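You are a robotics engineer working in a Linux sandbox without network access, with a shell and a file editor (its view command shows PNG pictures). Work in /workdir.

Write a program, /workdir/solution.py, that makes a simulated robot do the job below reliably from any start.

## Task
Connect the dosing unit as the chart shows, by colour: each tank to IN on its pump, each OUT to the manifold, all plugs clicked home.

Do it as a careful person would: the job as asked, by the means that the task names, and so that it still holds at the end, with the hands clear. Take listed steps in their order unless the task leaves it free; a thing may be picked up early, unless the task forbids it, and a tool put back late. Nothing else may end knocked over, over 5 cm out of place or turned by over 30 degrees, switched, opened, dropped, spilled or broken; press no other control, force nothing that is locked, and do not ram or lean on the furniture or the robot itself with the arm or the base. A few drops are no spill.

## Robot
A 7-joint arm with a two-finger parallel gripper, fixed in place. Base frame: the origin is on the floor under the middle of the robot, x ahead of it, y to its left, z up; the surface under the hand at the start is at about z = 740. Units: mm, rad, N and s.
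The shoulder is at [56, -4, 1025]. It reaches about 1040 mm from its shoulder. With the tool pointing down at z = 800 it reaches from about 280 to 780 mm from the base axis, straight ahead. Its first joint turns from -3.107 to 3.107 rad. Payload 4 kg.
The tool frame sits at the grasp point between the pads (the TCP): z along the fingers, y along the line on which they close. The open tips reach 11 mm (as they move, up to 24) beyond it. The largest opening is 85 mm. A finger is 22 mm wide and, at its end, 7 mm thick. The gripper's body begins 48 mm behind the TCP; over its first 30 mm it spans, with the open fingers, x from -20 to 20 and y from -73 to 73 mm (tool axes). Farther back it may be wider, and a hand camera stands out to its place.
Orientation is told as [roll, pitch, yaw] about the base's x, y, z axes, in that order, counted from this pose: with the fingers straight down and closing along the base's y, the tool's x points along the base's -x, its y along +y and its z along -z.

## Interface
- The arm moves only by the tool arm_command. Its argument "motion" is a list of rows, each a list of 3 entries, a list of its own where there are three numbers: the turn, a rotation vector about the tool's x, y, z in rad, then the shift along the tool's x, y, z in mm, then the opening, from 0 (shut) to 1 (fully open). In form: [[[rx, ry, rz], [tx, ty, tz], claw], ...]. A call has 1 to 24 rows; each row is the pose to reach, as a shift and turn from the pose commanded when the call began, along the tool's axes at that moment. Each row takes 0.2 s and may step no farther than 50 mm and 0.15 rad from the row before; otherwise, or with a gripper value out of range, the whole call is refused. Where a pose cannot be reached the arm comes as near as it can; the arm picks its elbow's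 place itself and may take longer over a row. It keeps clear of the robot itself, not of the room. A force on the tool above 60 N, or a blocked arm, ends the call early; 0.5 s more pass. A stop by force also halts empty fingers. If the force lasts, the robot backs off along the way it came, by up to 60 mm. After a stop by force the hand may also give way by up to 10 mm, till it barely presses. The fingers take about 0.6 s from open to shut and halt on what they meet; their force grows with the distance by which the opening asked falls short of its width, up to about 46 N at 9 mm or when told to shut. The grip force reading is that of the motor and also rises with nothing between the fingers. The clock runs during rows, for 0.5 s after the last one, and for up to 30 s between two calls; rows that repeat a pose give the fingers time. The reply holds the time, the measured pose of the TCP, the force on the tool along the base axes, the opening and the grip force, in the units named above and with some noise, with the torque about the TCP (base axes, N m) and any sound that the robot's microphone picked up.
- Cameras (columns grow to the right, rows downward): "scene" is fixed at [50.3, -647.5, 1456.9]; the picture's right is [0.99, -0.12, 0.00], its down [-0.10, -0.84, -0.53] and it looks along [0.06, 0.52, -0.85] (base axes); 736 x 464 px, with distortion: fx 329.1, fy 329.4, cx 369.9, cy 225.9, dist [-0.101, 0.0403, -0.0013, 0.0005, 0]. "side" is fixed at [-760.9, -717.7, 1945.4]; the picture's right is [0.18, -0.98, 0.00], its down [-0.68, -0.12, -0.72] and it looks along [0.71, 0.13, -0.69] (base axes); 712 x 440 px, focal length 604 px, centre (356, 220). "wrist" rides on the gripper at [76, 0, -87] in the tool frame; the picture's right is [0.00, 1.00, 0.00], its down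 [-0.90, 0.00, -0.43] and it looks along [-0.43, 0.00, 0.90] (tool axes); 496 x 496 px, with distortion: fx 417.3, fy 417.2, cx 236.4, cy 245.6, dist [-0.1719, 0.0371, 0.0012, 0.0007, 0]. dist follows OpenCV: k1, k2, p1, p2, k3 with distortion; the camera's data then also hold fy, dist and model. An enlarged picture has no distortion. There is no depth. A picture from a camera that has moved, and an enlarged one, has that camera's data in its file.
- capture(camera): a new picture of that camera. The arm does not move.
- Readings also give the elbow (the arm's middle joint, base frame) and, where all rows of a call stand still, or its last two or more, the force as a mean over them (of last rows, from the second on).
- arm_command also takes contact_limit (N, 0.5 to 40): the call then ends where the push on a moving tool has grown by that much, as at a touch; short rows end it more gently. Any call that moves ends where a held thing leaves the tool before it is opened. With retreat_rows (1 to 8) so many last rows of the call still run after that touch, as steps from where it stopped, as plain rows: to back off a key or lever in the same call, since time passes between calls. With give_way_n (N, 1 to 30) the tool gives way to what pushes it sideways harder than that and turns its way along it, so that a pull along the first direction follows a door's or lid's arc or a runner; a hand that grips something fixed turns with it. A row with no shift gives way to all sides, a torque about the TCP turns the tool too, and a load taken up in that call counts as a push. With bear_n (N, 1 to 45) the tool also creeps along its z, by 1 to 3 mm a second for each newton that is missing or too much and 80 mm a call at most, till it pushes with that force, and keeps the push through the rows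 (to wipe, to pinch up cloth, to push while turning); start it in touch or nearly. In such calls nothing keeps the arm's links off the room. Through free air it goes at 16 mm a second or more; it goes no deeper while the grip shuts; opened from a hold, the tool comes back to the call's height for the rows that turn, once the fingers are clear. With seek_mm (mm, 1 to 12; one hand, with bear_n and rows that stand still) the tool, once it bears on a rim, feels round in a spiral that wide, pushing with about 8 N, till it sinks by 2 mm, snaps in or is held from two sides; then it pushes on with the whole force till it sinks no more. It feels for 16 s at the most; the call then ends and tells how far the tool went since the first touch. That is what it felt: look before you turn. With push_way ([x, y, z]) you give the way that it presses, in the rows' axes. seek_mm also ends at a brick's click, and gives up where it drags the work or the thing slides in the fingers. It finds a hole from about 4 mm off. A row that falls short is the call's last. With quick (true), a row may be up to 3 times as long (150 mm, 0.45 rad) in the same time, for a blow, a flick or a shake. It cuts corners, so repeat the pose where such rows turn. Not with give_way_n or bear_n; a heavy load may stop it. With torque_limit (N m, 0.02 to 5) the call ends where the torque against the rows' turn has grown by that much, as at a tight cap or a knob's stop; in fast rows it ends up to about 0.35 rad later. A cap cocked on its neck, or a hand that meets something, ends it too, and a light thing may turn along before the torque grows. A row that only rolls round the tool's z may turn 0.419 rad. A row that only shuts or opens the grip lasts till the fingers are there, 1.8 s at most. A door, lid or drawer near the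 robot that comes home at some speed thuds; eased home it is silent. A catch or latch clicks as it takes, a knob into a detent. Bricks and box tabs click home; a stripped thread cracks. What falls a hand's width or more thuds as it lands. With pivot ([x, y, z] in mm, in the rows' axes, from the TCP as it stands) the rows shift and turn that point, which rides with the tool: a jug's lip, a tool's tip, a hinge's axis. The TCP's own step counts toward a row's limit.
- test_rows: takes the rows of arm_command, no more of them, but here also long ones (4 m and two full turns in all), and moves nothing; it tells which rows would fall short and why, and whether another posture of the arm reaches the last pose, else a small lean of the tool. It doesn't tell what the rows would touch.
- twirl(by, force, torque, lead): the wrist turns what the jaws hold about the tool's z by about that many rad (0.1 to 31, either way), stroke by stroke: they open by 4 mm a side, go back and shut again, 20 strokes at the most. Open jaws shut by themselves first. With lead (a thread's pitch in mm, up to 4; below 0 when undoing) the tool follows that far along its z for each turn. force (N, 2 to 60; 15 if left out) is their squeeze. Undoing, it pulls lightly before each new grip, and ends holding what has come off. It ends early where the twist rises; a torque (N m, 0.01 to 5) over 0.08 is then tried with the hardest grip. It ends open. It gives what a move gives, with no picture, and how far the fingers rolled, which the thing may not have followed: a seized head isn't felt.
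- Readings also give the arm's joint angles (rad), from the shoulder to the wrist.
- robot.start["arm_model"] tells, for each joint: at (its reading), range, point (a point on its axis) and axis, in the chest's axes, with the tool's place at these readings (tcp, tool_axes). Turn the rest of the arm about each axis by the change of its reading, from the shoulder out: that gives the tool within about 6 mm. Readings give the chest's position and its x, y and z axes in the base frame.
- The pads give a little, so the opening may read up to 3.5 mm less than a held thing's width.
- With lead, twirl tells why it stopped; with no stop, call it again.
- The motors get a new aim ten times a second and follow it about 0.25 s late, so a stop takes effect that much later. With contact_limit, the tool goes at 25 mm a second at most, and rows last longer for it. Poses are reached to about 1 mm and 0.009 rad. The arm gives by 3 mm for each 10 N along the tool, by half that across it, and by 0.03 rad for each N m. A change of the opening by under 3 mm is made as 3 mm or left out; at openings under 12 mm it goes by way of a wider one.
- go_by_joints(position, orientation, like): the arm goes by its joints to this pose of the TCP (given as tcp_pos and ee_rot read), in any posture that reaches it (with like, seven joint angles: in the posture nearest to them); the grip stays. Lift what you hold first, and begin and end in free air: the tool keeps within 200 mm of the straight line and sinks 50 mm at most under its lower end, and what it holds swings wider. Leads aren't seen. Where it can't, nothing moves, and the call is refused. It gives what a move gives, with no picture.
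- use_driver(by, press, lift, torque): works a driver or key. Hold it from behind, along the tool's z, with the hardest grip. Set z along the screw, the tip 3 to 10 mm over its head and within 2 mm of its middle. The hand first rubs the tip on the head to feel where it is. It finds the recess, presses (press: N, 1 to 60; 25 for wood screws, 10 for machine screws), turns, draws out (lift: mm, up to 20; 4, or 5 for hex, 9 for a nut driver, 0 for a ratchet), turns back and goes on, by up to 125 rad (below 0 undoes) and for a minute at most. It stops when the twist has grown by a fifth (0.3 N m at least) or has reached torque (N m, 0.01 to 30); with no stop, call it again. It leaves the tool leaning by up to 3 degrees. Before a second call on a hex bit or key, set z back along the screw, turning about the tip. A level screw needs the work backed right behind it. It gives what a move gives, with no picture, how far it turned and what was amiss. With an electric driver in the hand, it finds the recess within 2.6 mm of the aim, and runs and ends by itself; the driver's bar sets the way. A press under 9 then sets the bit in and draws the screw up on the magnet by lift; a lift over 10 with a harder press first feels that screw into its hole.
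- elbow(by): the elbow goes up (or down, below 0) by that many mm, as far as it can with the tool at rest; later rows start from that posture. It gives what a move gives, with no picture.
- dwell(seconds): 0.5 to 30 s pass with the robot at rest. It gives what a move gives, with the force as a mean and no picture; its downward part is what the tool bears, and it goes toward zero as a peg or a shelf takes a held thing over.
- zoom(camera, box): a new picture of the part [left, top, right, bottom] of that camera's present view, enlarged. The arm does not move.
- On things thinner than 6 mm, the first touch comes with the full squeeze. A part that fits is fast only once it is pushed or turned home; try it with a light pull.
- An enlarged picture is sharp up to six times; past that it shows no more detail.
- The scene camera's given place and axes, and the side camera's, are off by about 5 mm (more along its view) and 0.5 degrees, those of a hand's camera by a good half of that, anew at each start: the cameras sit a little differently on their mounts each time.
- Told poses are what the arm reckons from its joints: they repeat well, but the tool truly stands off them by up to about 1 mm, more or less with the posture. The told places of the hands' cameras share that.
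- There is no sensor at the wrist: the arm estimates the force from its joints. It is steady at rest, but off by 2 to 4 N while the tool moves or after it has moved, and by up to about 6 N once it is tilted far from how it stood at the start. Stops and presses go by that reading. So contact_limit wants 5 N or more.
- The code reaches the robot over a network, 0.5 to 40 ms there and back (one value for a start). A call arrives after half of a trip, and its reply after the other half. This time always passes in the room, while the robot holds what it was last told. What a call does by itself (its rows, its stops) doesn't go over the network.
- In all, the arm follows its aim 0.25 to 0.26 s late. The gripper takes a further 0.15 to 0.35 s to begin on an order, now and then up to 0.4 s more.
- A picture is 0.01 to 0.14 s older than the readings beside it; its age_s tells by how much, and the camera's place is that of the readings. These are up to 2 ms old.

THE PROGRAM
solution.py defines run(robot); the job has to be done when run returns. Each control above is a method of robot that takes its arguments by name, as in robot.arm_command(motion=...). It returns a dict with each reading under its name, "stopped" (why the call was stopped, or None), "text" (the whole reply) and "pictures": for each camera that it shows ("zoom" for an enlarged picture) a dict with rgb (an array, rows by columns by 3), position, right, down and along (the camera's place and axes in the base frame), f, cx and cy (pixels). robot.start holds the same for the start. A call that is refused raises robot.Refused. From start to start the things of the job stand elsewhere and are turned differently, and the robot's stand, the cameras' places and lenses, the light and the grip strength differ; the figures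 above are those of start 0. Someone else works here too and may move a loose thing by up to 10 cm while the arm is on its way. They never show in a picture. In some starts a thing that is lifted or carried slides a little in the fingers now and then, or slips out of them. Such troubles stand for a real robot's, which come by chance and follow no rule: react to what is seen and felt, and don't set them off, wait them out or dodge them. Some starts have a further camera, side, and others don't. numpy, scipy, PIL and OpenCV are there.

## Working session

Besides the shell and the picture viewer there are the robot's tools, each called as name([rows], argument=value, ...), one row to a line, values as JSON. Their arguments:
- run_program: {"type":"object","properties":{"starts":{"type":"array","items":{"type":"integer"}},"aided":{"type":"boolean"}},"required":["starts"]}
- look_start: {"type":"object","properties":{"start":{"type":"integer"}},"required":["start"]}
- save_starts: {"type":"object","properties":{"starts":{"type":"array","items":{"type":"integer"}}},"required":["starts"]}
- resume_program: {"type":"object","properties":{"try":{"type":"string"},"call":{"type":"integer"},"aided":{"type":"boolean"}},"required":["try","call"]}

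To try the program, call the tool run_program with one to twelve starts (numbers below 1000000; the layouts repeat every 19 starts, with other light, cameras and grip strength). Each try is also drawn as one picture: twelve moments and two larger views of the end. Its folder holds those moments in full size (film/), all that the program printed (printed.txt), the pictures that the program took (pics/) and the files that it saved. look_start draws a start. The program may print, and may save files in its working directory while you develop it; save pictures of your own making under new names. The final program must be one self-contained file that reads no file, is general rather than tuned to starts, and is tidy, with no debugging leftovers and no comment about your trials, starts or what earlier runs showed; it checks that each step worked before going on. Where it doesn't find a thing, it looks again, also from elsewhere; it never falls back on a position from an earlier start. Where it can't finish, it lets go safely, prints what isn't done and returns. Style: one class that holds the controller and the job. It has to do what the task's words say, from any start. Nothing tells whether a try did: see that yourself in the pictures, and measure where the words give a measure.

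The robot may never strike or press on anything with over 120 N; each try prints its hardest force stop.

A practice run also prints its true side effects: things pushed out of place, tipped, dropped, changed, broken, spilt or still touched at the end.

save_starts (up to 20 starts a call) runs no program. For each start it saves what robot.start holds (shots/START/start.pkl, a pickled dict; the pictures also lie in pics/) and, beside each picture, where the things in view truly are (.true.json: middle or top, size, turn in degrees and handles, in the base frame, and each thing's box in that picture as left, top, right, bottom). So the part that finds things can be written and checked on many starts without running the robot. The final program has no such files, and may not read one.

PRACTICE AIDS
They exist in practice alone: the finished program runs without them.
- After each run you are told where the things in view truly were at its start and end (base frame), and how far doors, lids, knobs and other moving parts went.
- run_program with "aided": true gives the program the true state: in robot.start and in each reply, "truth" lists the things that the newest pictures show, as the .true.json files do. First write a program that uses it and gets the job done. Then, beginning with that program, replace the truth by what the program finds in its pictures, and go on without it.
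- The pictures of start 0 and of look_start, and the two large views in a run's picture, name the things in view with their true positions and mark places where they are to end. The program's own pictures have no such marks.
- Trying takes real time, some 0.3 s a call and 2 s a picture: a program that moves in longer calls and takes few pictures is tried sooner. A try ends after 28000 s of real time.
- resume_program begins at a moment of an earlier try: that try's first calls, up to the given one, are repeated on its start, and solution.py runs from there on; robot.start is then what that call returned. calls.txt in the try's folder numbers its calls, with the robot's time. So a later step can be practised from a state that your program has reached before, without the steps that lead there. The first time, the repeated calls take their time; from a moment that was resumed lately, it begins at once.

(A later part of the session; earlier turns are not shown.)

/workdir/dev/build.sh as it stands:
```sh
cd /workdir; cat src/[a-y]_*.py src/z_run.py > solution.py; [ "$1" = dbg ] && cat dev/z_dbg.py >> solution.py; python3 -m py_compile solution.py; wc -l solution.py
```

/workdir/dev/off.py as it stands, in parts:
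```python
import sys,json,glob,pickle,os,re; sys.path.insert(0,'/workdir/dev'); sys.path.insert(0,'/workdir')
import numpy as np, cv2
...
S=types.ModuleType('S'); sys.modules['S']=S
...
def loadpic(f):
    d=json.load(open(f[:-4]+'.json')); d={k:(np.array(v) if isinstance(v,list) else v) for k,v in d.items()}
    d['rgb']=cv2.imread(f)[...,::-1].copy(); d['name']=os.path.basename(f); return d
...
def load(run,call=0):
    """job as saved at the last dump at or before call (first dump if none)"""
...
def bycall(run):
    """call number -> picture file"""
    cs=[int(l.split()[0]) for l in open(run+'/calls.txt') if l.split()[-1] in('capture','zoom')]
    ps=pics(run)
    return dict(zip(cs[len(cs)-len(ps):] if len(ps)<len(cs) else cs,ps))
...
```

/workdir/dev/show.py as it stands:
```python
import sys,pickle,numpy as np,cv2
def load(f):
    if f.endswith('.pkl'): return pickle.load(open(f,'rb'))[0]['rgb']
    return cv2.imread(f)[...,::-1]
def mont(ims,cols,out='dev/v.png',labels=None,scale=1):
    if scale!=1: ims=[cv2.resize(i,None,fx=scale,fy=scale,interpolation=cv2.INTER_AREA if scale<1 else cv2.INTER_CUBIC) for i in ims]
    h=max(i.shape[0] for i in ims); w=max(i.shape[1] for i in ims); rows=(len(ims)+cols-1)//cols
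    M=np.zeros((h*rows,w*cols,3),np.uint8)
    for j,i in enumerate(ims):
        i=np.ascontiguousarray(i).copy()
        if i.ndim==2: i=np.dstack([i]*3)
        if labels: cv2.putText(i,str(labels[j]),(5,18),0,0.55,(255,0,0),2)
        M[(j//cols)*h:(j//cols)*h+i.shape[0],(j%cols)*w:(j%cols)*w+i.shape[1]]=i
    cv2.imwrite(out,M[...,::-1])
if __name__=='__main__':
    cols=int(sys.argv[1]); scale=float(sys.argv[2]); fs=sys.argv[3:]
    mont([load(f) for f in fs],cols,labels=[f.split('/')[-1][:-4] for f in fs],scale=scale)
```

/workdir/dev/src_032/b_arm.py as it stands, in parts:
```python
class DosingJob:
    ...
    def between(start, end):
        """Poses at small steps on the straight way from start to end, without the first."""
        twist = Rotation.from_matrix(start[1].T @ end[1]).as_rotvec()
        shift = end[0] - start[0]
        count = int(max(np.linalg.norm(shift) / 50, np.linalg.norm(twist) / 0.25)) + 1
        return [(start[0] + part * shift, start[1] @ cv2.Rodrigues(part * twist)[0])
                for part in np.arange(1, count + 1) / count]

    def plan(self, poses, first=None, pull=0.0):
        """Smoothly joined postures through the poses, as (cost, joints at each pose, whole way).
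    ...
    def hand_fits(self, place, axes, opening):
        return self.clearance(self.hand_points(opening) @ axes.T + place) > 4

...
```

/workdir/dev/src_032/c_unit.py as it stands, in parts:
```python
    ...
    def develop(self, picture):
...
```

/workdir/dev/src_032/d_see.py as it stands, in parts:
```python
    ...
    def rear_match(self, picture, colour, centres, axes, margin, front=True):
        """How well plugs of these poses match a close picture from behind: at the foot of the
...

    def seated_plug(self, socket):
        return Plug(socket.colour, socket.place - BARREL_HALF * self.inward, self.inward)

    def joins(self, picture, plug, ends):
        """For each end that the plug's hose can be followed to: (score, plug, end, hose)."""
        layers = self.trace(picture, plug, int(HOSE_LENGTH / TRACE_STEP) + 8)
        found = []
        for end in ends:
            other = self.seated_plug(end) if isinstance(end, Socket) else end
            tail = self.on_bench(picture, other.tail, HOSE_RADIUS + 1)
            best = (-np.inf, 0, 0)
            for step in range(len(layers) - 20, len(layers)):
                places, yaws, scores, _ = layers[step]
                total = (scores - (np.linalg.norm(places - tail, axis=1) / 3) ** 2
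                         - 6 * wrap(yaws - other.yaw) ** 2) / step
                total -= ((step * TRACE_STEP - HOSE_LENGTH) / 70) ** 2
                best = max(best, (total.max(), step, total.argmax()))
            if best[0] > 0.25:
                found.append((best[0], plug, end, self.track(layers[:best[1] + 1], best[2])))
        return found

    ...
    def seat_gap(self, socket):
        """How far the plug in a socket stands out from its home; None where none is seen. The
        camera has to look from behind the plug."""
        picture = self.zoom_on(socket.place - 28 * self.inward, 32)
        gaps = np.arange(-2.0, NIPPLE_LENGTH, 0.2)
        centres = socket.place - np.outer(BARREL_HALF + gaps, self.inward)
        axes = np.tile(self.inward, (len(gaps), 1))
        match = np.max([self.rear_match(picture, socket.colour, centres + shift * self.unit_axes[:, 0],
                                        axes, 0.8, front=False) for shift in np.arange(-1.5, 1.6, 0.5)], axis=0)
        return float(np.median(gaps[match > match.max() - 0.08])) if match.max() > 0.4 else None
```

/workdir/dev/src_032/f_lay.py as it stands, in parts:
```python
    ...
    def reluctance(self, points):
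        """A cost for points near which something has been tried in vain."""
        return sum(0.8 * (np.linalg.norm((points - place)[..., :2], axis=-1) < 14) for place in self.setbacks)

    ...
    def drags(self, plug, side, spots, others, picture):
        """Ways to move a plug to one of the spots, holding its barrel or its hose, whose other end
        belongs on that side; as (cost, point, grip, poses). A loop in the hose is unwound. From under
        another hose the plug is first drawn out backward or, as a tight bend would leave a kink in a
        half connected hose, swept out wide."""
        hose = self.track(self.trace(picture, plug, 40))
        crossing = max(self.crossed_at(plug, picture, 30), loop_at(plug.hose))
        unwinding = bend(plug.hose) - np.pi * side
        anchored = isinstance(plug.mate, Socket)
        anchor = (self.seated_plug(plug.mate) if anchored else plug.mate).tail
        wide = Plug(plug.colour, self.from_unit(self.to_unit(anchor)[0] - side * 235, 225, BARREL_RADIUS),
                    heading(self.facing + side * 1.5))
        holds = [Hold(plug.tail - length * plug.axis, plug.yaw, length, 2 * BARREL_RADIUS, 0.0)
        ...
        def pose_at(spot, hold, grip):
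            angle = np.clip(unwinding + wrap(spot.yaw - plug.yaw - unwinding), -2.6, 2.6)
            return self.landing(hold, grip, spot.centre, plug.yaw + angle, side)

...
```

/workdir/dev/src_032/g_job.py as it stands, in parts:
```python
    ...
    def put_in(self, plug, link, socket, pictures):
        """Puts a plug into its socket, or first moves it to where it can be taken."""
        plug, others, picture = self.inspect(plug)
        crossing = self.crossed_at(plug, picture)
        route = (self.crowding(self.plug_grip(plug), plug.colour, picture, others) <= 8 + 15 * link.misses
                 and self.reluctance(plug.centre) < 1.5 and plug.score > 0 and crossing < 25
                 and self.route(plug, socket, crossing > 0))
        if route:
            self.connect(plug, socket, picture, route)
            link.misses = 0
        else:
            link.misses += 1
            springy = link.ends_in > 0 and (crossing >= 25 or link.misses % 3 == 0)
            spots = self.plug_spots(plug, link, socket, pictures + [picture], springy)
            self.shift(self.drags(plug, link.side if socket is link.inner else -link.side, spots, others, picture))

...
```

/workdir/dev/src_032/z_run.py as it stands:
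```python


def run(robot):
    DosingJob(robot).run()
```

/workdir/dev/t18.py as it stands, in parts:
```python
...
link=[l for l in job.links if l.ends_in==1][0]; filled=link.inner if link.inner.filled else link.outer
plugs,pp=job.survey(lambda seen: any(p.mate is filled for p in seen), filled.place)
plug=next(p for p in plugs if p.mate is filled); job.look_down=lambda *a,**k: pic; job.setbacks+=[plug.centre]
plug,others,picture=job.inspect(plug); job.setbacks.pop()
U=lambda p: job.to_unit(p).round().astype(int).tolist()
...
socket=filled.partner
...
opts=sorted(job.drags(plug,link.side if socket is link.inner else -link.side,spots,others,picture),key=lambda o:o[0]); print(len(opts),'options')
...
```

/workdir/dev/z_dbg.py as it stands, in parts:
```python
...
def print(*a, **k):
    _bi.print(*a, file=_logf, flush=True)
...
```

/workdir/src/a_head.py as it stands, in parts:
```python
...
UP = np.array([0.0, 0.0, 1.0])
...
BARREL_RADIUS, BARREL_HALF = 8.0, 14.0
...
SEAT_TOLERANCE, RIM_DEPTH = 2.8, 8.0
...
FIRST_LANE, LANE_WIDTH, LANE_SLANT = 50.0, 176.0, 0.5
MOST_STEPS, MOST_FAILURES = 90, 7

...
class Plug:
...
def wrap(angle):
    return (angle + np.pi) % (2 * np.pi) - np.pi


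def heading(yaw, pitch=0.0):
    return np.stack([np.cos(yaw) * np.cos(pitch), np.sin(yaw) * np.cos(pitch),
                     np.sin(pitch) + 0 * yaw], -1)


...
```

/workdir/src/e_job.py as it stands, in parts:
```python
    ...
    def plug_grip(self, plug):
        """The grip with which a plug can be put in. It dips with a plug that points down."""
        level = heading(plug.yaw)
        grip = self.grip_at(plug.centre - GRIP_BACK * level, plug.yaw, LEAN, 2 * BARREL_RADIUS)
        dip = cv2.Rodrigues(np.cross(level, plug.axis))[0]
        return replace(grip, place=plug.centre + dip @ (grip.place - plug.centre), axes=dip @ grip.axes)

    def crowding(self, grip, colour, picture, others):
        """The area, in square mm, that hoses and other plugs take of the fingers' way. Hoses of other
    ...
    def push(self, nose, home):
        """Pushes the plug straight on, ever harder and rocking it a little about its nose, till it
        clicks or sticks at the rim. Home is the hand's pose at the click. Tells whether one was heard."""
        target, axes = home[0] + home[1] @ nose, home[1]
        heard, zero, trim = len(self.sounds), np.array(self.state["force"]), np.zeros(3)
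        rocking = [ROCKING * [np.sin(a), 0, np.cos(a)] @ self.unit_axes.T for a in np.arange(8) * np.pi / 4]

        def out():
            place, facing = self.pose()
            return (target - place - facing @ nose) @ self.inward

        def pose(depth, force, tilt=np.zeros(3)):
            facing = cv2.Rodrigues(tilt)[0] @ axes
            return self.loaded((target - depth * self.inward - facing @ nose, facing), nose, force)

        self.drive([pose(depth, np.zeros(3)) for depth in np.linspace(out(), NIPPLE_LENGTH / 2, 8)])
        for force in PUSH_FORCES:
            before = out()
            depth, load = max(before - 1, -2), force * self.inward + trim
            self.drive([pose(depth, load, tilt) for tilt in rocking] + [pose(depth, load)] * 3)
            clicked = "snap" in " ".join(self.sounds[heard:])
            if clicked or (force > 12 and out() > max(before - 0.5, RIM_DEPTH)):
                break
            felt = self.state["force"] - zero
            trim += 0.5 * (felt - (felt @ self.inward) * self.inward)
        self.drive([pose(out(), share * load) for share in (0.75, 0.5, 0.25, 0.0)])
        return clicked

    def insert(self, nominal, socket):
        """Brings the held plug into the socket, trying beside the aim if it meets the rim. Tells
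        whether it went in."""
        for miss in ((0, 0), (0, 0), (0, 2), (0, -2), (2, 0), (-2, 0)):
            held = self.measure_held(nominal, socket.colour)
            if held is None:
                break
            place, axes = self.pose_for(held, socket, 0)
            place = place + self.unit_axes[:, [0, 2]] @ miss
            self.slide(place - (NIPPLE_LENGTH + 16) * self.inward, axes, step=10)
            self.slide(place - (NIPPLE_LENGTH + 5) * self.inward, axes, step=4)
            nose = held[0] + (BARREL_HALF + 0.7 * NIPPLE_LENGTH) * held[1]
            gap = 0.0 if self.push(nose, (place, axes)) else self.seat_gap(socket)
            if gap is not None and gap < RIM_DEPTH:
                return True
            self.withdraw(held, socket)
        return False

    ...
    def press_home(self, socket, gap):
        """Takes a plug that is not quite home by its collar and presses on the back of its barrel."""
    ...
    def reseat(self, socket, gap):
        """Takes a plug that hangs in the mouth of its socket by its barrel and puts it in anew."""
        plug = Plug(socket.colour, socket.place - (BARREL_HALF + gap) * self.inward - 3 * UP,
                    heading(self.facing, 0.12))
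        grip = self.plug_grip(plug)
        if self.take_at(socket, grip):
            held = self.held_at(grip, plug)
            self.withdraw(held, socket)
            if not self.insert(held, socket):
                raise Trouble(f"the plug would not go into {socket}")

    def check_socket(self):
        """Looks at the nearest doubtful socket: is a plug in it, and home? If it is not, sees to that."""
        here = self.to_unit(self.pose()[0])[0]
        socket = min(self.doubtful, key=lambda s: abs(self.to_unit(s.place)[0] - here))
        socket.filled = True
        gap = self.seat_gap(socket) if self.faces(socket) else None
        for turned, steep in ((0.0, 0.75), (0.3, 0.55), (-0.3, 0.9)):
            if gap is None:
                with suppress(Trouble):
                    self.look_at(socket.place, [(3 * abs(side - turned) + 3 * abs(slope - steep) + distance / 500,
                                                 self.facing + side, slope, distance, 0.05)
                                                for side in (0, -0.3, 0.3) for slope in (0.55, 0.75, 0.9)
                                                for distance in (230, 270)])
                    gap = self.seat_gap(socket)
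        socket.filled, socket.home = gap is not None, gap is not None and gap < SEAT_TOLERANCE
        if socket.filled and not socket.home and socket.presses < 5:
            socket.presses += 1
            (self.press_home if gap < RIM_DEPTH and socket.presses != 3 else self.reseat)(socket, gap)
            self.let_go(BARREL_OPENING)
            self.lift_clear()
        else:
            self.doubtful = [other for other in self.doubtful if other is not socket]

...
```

```bash
cd /workdir; for r in 88 95; do grep -v "survey\|inspect\|2view" runs/034_start$r/log.txt | cut -c1-170; done
```

```text
#7 t7 calibrate 
    err [ 4.  -1.1  4.3  1.6  1.2  2.4] bench 741.1 dist 610 facing 0
#48 t80 connect g[290, 66, 8]/15°>204 s0.97 green tank
    #61 grip[294, 80, 27] w16 lean32 dz -1.1 width 16.1
    #68 held d(along,top,side)=0.0 2.1 1.0 pitch 0.8 yaw -0.4 w=16.1
    #75 gap green tank None
    #82 gap green tank None
    #86 gap green tank None
    #92 gap green tank None
#109 t180 connect y[424, 136, 8]/-3°>529 s0.97 yellow OUT
    #121 grip[423, 150, 27] w16 lean32 dz -0.9 width 16.1
    #127 held d(along,top,side)=1.8 0.8 0.3 pitch 1.5 yaw -0.4 w=16.1
    #134 gap yellow OUT None
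    #140 gap yellow OUT None
    #144 gap yellow OUT None
    #148 gap yellow OUT None
#164 t267 connect y[344, 30, 8]/-9°>534 s0.98 yellow OUT
    #175 grip[342, 44, 27] w16 lean32 dz -0.9 width 16.1
    #181 held d(along,top,side)=1.3 0.6 0.5 pitch 1.0 yaw 0.1 w=16.1
    #188 gap yellow OUT None
    #194 gap yellow OUT None
    #198 gap yellow OUT None
    #202 gap yellow OUT None
#7 t5 calibrate 
    err [-0.6 -0.4  3.  -2.3  1.2 -0.7] bench 741.8 dist 660 facing -45
#46 t68 connect g[298, 39, 8]/10°>209 s0.90 green tank
    #58 grip[300, 52, 27] w16 lean32 dz -1.1 width 16.1
    #65 held d(along,top,side)=-1.5 1.9 -0.3 pitch 0.8 yaw -0.4 w=16.1
    #72 gap green tank 12.8
    #77 gap green tank 11.3
#78 t114 reseat green tank 11.30
    #89 held d(along,top,side)=0.5 1.3 0.3 pitch -3.4 yaw 0.1 w=16.1
    #97 push: 10.2 F7 | 7.0 F5 | 5.5 F15 | 3.8 F18 | 0.7 F20 snap | 0.7 F-0
    #105 gap green tank -0.4
#115 t182 connect y[422, 123, 8]/18°>488 s0.98 yellow OUT
    #126 grip[426, 137, 27] w16 lean32 dz -1.2 width 16.1
    #132 held d(along,top,side)=2.1 1.1 -0.1 pitch 1.8 yaw -0.5 w=16.1
    #139 gap yellow OUT None
    #144 gap yellow OUT None
    #148 gap yellow OUT None
    #152 gap yellow OUT None
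#165 t258 connect y[498, 31, 8]/-17°>339 s0.97 yellow manifold
    #175 grip[494, 45, 27] w16 lean32 dz -1.2 width 16.1
    #182 held d(along,top,side)=2.7 1.4 0.2 pitch -1.6 yaw 0.1 w=16.1
    #189 gap yellow manifold None
    #194 gap yellow manifold None
    #198 gap yellow manifold None
    #202 gap yellow manifold None
```

```bash
cd /workdir && cat > /tmp/e3.py <<'E'
import sys; sys.path.insert(0,'/workdir/dev'); from ed import *
sub(D,'''        """How far the plug in a socket stands out from its home; None where none is seen. The
        camera has to look from behind the plug."""''','''        """How far the plug in a socket stands out from its home; None where none is seen. One that
        is barely in droops. The camera has to look from behind the plug."""''')
sub(D,'''        centres = socket.place - np.outer(BARREL_HALF + gaps, self.inward)
        axes = np.tile(self.inward, (len(gaps), 1))
''','''        axes = heading(self.facing + 0 * gaps, np.interp(gaps, [7, 11], [0, 0.15]))
        centres = socket.place - (BARREL_HALF + gaps[:, None]) * axes
''')
E
python3 /tmp/e3.py; cat > dev/t20.py <<'E'
import sys; sys.path.insert(0,'/workdir/dev')
from off import *
for run in sys.argv[1:]:
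    run='/workdir/runs/'+run; job,_=load(run,99999); bc=bycall(run)
    for l in open(run+'/log.txt'):
        m=re.search(r'#(\d+) gap (\w+ \w+) (\S+)',l)
        if m and (m.group(3)=='None' or float(m.group(3))>2.5):
            s=[s for s in job.sockets if str(s)==m.group(2)][0]
            job.zoom_on=lambda *a: job.develop(loadpic(bc[int(m.group(1))]))
            g=job.seat_gap(s); print(run[-10:],m.group(1),m.group(2),m.group(3),'->',g and round(g,1))
E
python3 dev/t20.py 034_start88 034_start95 032_start96 032_start93 033_start94
```

```text
34_start88 75 green tank None -> 12.0
34_start88 82 green tank None -> 11.5
34_start88 86 green tank None -> 11.4
34_start88 92 green tank None -> 11.7
34_start88 134 yellow OUT None -> None
34_start88 140 yellow OUT None -> None
34_start88 144 yellow OUT None -> None
34_start88 148 yellow OUT None -> None
34_start88 188 yellow OUT None -> None
34_start88 194 yellow OUT None -> None
34_start88 198 yellow OUT None -> None
34_start88 202 yellow OUT None -> None
34_start95 72 green tank 12.8 -> 8.9
34_start95 77 green tank 11.3 -> 8.9
34_start95 139 yellow OUT None -> None
34_start95 144 yellow OUT None -> None
34_start95 148 yellow OUT None -> None
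34_start95 152 yellow OUT None -> None
34_start95 189 yellow manifold None -> None
34_start95 194 yellow manifold None -> None
34_start95 198 yellow manifold None -> None
34_start95 202 yellow manifold None -> None
32_start96 1255 green manifold None -> 10.7
32_start96 1260 green manifold 13.6 -> 10.3
32_start96 1271 green manifold None -> 10.7
32_start96 1275 green manifold 12.6 -> 10.4
32_start96 1286 green manifold None -> 10.8
32_start96 1290 green manifold 12.9 -> 10.6
32_start96 1301 green manifold None -> None
32_start96 1305 green manifold 12.9 -> 10.6
32_start96 1316 green manifold None -> 11.0
32_start96 1320 green manifold 12.7 -> 10.5
32_start96 1324 green manifold None -> None
32_start96 1328 green manifold 12.7 -> 10.5
32_start93 1103 blue manifold None -> None
32_start93 1107 blue manifold None -> None
32_start93 1112 blue manifold None -> None
32_start93 1155 blue manifold None -> None
32_start93 1159 blue manifold None -> None
32_start93 1164 blue manifold None -> None
33_start94 76 green IN None -> None
33_start94 81 green IN None -> None
33_start94 85 green IN None -> None
33_start94 90 green IN None -> None
33_start94 122 yellow OUT 5.6 -> 5.6
33_start94 127 yellow OUT 5.8 -> 5.8
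33_start94 181 yellow IN None -> None
33_start94 186 yellow IN None -> None
33_start94 190 yellow IN None -> None
33_start94 194 yellow IN None -> None
```

```bash
cd /workdir && cat > /tmp/e4.py <<'E'
import sys; sys.path.insert(0,'/workdir/dev'); from ed import *
sub(E_,'''        clicks or sticks at the rim. Home is the hand's pose at the click. Tells whether one was heard."""''',
'''        clicks or sticks at the rim. Home is the hand's pose at the click. Tells whether one was heard,
        and how far short of home the hand ended."""''')
sub(E_,"        return clicked\n","        return clicked, out()\n")
sub(E_,'''            gap = 0.0 if self.push(nose, (place, axes)) else self.seat_gap(socket)
            if gap is not None and gap < RIM_DEPTH:
                return True
''','''            clicked, short = self.push(nose, (place, axes))
            gap = None if clicked or short > RIM_DEPTH else self.seat_gap(socket)
            if clicked or (gap is not None and gap < RIM_DEPTH):
                return True
''')
E
python3 /tmp/e4.py; cat >> dev/t18.py <<'E'
for cost,point,grip,poses in opts[:80]:
    drop, axes = poses[-1]
    poses = [(grip.place + S.APPROACH_HEIGHT * S.UP, grip.axes), *poses[:-1], (drop + 15 * S.UP, axes)]
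    hf=job.hand_fits(drop, axes, grip.opening); f=job.plan(poses,pull=0.05)
    print('%.1f'%cost,U(point),'fits',hf,'plan',bool(f),f and all(job.hand_fits(*pose, grip.opening) for pose, _ in f[2]))
E
python3 dev/t18.py 032_start93 1172 1169 | awk 'NR<30 || /plan/' | cut -c1-150 | awk '!/plan/ || (++n%4==1)'
```

```text
plug [514, 83, 8] crossed 0.0 bend 194.34728410837533
[([628, 130, 8], -59, np.float64(-1.4)), ([608, 160, 8], -75, np.float64(-1.6)), ([628, 120, 8], -29, np.float64(-1.6)), ([648, 110, 8], -59, np.float
125 options
11.2 [514, 86, 8] [514, 86, 28]-2 [514, 86, 97]-2 [630, 128, 97]146 [630, 128, 25]146
12.3 [387, 158, 4] [615, 65, 28]120 [592, 62, 165]120 [593, 26, 165]120 [615, 25, 25]120
12.7 [383, 162, 4] [610, 62, 28]114 [585, 59, 167]114 [586, 26, 167]114 [610, 24, 25]114
13.3 [387, 158, 4] [615, 65, 28]120 [592, 62, 165]120 [591, 10, 165]120 [613, 7, 25]120
13.7 [383, 162, 4] [610, 62, 28]114 [585, 59, 167]114 [584, 11, 167]114 [608, 7, 25]114
13.7 [380, 166, 4] [605, 60, 28]108 [578, 57, 169]108 [579, 25, 169]108 [605, 23, 25]108
13.9 [383, 162, 4] [610, 62, 28]-65 [585, 59, 167]-65 [584, 11, 167]-65 [608, 7, 25]-65
13.9 [396, 153, 4] [622, 70, 30]133 [603, 67, 164]133 [605, 29, 164]133 [624, 28, 27]133
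13.9 [380, 166, 4] [605, 60, 28]-71 [578, 57, 169]-71 [579, 25, 169]-71 [605, 23, 25]-71
14.0 [396, 153, 4] [622, 70, 30]-46 [603, 67, 164]-46 [605, 29, 164]-46 [624, 28, 27]-46
14.0 [383, 162, 4] [610, 62, 28]114 [585, 59, 167]114 [584, 6, 167]114 [607, 1, 25]114
14.6 [400, 151, 4] [627, 73, 30]140 [609, 70, 162]140 [612, 30, 162]140 [629, 30, 27]140
14.7 [387, 158, 4] [615, 65, 28]120 [592, 62, 165]120 [590, 2, 165]120 [612, -3, 25]120
14.7 [380, 166, 4] [605, 60, 28]108 [578, 57, 169]108 [577, 11, 169]108 [603, 7, 25]108
14.7 [400, 151, 4] [627, 73, 30]-39 [609, 70, 162]-39 [612, 30, 162]-39 [629, 30, 27]-39
14.8 [387, 158, 4] [615, 65, 28]-59 [592, 62, 165]-59 [590, 2, 165]-59 [612, -3, 25]-59
14.9 [396, 153, 4] [622, 70, 30]133 [603, 67, 164]133 [603, 11, 164]133 [622, 8, 27]133
14.9 [380, 166, 4] [605, 60, 28]-71 [578, 57, 169]-71 [577, 11, 169]-71 [603, 7, 25]-71
15.0 [396, 153, 4] [622, 70, 30]-46 [603, 67, 164]-46 [603, 11, 164]-46 [622, 8, 27]-46
15.0 [380, 166, 4] [605, 60, 28]108 [578, 57, 169]108 [576, 7, 169]108 [602, 1, 25]108
15.1 [387, 158, 4] [615, 65, 28]120 [592, 62, 165]120 [589, -3, 165]120 [610, -8, 25]120
15.1 [391, 155, 4] [619, 67, 28]127 [599, 64, 163]127 [600, 27, 163]127 [621, 26, 25]127
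15.1 [383, 162, 4] [610, 62, 28]114 [585, 59, 167]114 [583, 3, 167]114 [606, -2, 25]114
15.1 [396, 153, 4] [622, 70, 30]133 [603, 67, 164]133 [602, 5, 164]133 [621, 2, 27]133
15.2 [387, 158, 4] [615, 65, 28]-59 [592, 62, 165]-59 [589, -3, 165]-59 [610, -8, 25]-59
15.2 [391, 155, 4] [619, 67, 28]-52 [599, 64, 163]-52 [600, 27, 163]-52 [621, 26, 25]-52
11.2 [514, 86, 8] fits True plan True True
11.7 [514, 86, 8] fits False plan True False
12.9 [383, 162, 4] fits False plan True False
13.7 [387, 158, 4] fits False plan True False
13.9 [396, 153, 4] fits False plan True False
14.2 [383, 162, 4] fits False plan True False
14.7 [400, 151, 4] fits False plan True False
15.0 [396, 153, 4] fits False plan True False
15.1 [383, 162, 4] fits False plan True False
15.2 [380, 166, 4] fits False plan True False
15.5 [383, 162, 4] fits False plan True False
15.7 [378, 170, 4] fits False plan True False
16.1 [380, 166, 4] fits False plan True False
16.3 [380, 166, 4] fits False plan True False
16.4 [391, 155, 4] fits False plan True False
16.6 [376, 185, 4] fits False plan True False
16.7 [378, 170, 4] fits False plan True False
16.8 [378, 170, 4] fits False plan True False
17.0 [400, 151, 4] fits False plan True False
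17.3 [400, 151, 4] fits False plan True False
```

```bash
cd /workdir && cat > dev/cr.py <<'E'
import glob,re,sys
for d in sorted(sum((glob.glob('runs/%s_*'%p) for p in sys.argv[1:]),[])):
    try: L=[l for l in open(d+'/log.txt').read().split('\n') if 'REFUSED' not in l]
    except: continue
    for i,l in enumerate(L):
        m=re.search(r'inspect (.*) crowd (\d+) crossed (\d+)',l)
        if m and 0<int(m.group(2))<60:
            nxt=L[i+1].split()[2] if len(L[i+1].split())>2 else ''
            tr=[x for x in L[i+2:i+6] if 'Trying' in x or 'heard' in x]
            print(d[5:],m.group(0)[8:],nxt,tr[0][:70] if tr else '')
E
python3 dev/cr.py 019 023 032
```

```text
023_start78 b[237, 88, 8]/37°>S s0.99 crowd 43 crossed 105 plug_spots 
023_start80 b[616, 212, 8]/-48°>589 s0.97 crowd 25 crossed 0 plug_spots 
023_start80 b[701, 161, 8]/-18°>727 s0.98 crowd 20 crossed 0 connect 
023_start84 g[192, 107, 8]/60°>167 s0.96 crowd 14 crossed 0 plug_spots 
032_start86 y[-155, 154, 8]/64°>-197 s0.92 crowd 22 crossed 0 plug_spots 
032_start87 b[199, 117, 8]/45°>S s0.97 crowd 4 crossed 0 connect 
032_start87 b[590, 107, 8]/-42°>S s0.98 crowd 43 crossed 0 plug_spots 
032_start91 g[892, 162, 8]/-54°>915 s0.96 crowd 16 crossed 0 plug_spots 
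032_start93 b[560, 150, 8]/-90°>S s0.99 crowd 16 crossed 0 plug_spots    #1035 go_by_joints heard=thud stopped=None F=[-0.1, 2.1, 1.9]
032_start93 g[890, 118, 8]/-44°>912 s0.97 crowd 7 crossed 0 connect 
032_start95 g[871, 120, 8]/-45°>955 s0.78 crowd 25 crossed 0 plug_spots 
032_start96 b[304, 29, 8]/6°>S s0.85 crowd 29 crossed 0 plug_spots Trying again: the fingers came down on something.
```

```bash
cd /workdir && cat > /tmp/e5.py <<'E'
import sys; sys.path.insert(0,'/workdir/dev'); from ed import *
sub(D,'''        """How far the plug in a socket stands out from its home; None where none is seen. One that
        is barely in droops. The camera has to look from behind the plug."""''','''        """How far the plug in a socket stands out from its home; None where none is seen. The
        camera has to look from behind the plug."""''')
between(D,'''        axes = heading(self.facing + 0 * gaps''','''        return float(np.median''','''        plugs = self.seated_plug(socket, gaps)
        match = np.max([self.rear_match(picture, socket.colour, plugs.centre + shift * self.unit_axes[:, 0],
                                        plugs.axis, 0.8, front=False) for shift in np.arange(-1.5, 1.6, 0.5)], axis=0)
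''')
between(D,'    def seated_plug(','    def joins','''    def seated_plug(self, socket, gap=0.0):
        """The plug in a socket, standing out from its home by a gap. One that is barely in droops."""
        axis = heading(self.facing + 0 * gap, np.interp(gap, [7, 11], [0, 0.15]))
        return Plug(socket.colour, socket.place - (BARREL_HALF + np.expand_dims(gap, -1)) * axis, axis)

''')
sub(E_,'''        plug = Plug(socket.colour, socket.place - (BARREL_HALF + gap) * self.inward - 3 * UP,
                    heading(self.facing, 0.12))
''','''        plug = self.seated_plug(socket, gap)
''')
sub(E_,'"""Takes a plug that hangs in the mouth of its socket by its barrel and puts it in anew."""','"""Takes a plug that hangs or is jammed in its socket by its barrel and puts it in anew."""')
sub(E_,'''            (self.press_home if gap < RIM_DEPTH and socket.presses != 3 else self.reseat)(socket, gap)
''','''            if gap > RIM_DEPTH or (socket.presses == 3 and gap > RIM_DEPTH / 2):
                self.reseat(socket, gap)
            else:
                self.press_home(socket, gap)
''')
sub(F,'''            angle = np.clip(unwinding + wrap(spot.yaw - plug.yaw - unwinding), -2.6, 2.6)
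''','''            angle = unwinding + wrap(spot.yaw - plug.yaw - unwinding)
            angle = np.clip(angle if abs(angle) < 4.2 else wrap(angle), -2.6, 2.6)
''')
sub(F,'''as (cost, point, grip, poses). A loop in the hose is unwound. From under
        another hose the plug is first drawn out backward or, as a tight bend would leave a kink in a
        half connected hose, swept out wide."""''','''as (cost, point, grip, poses). A curl in the hose is unwound. From under
        another hose the plug is first drawn out backward or, as a tight bend would leave a kink in a
        half connected hose, swept out wide."""''')
between(G,'        route = (self.crowding(','        if route:','''        crowding = self.crowding(self.plug_grip(plug), plug.colour, picture, others)
        route = (crowding <= 8 + 15 * (link.misses + link.ends_in) and plug.score > 0 and crossing < 25
                 and self.reluctance(plug.centre) < 1.5 + 0.3 * link.misses and self.route(plug, socket, crossing > 0))
''')
sub(A,"MOST_STEPS, MOST_FAILURES = 90, 7","MOST_STEPS, MOST_FAILURES = 110, 10")
E
python3 /tmp/e5.py; python3 dev/t20.py 034_start95 032_start96 | head -20 | tail -10;  python3 dev/t18.py 032_start93 1172 1169 | awk 'NR<8 || /plan/' | cut -c1-150 | awk '!/plan/ || (++n%10==1)'; sh dev/build.sh dbg; cp -r src dev/src_035
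```

```text
32_start96 1255 green manifold None -> 10.7
32_start96 1260 green manifold 13.6 -> 10.3
32_start96 1271 green manifold None -> 10.7
32_start96 1275 green manifold 12.6 -> 10.4
32_start96 1286 green manifold None -> 10.8
32_start96 1290 green manifold 12.9 -> 10.6
32_start96 1301 green manifold None -> None
32_start96 1305 green manifold 12.9 -> 10.6
32_start96 1316 green manifold None -> 11.0
32_start96 1320 green manifold 12.7 -> 10.5
plug [514, 83, 8] crossed 0.0 bend 194.34728410837533
[([628, 130, 8], -59, np.float64(-1.4)), ([608, 160, 8], -75, np.float64(-1.6)), ([628, 120, 8], -29, np.float64(-1.6)), ([648, 110, 8], -59, np.float
125 options
7.4 [383, 162, 4] [473, 223, 28]-117 [466, 200, 167]-117 [467, 200, 167]-91 [471, 213, 25]-91
7.5 [387, 158, 4] [478, 227, 28]-111 [471, 205, 165]-111 [473, 205, 165]-85 [476, 213, 25]-85
7.6 [383, 162, 4] [473, 223, 28]62 [466, 200, 167]62 [467, 200, 167]88 [471, 213, 25]88
7.6 [387, 158, 4] [478, 227, 28]68 [471, 205, 165]68 [473, 205, 165]94 [476, 213, 25]94
7.4 [383, 162, 4] fits True plan True True
7.8 [387, 158, 4] fits True plan True True
8.3 [377, 189, 4] fits True plan True True
8.6 [376, 185, 4] fits True plan True True
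9.5 [376, 180, 4] fits True plan True True
9.9 [396, 153, 4] fits True plan True True
10.7 [387, 158, 4] fits True plan True True
11.0 [400, 151, 4] fits True plan True True
2001 solution.py
```

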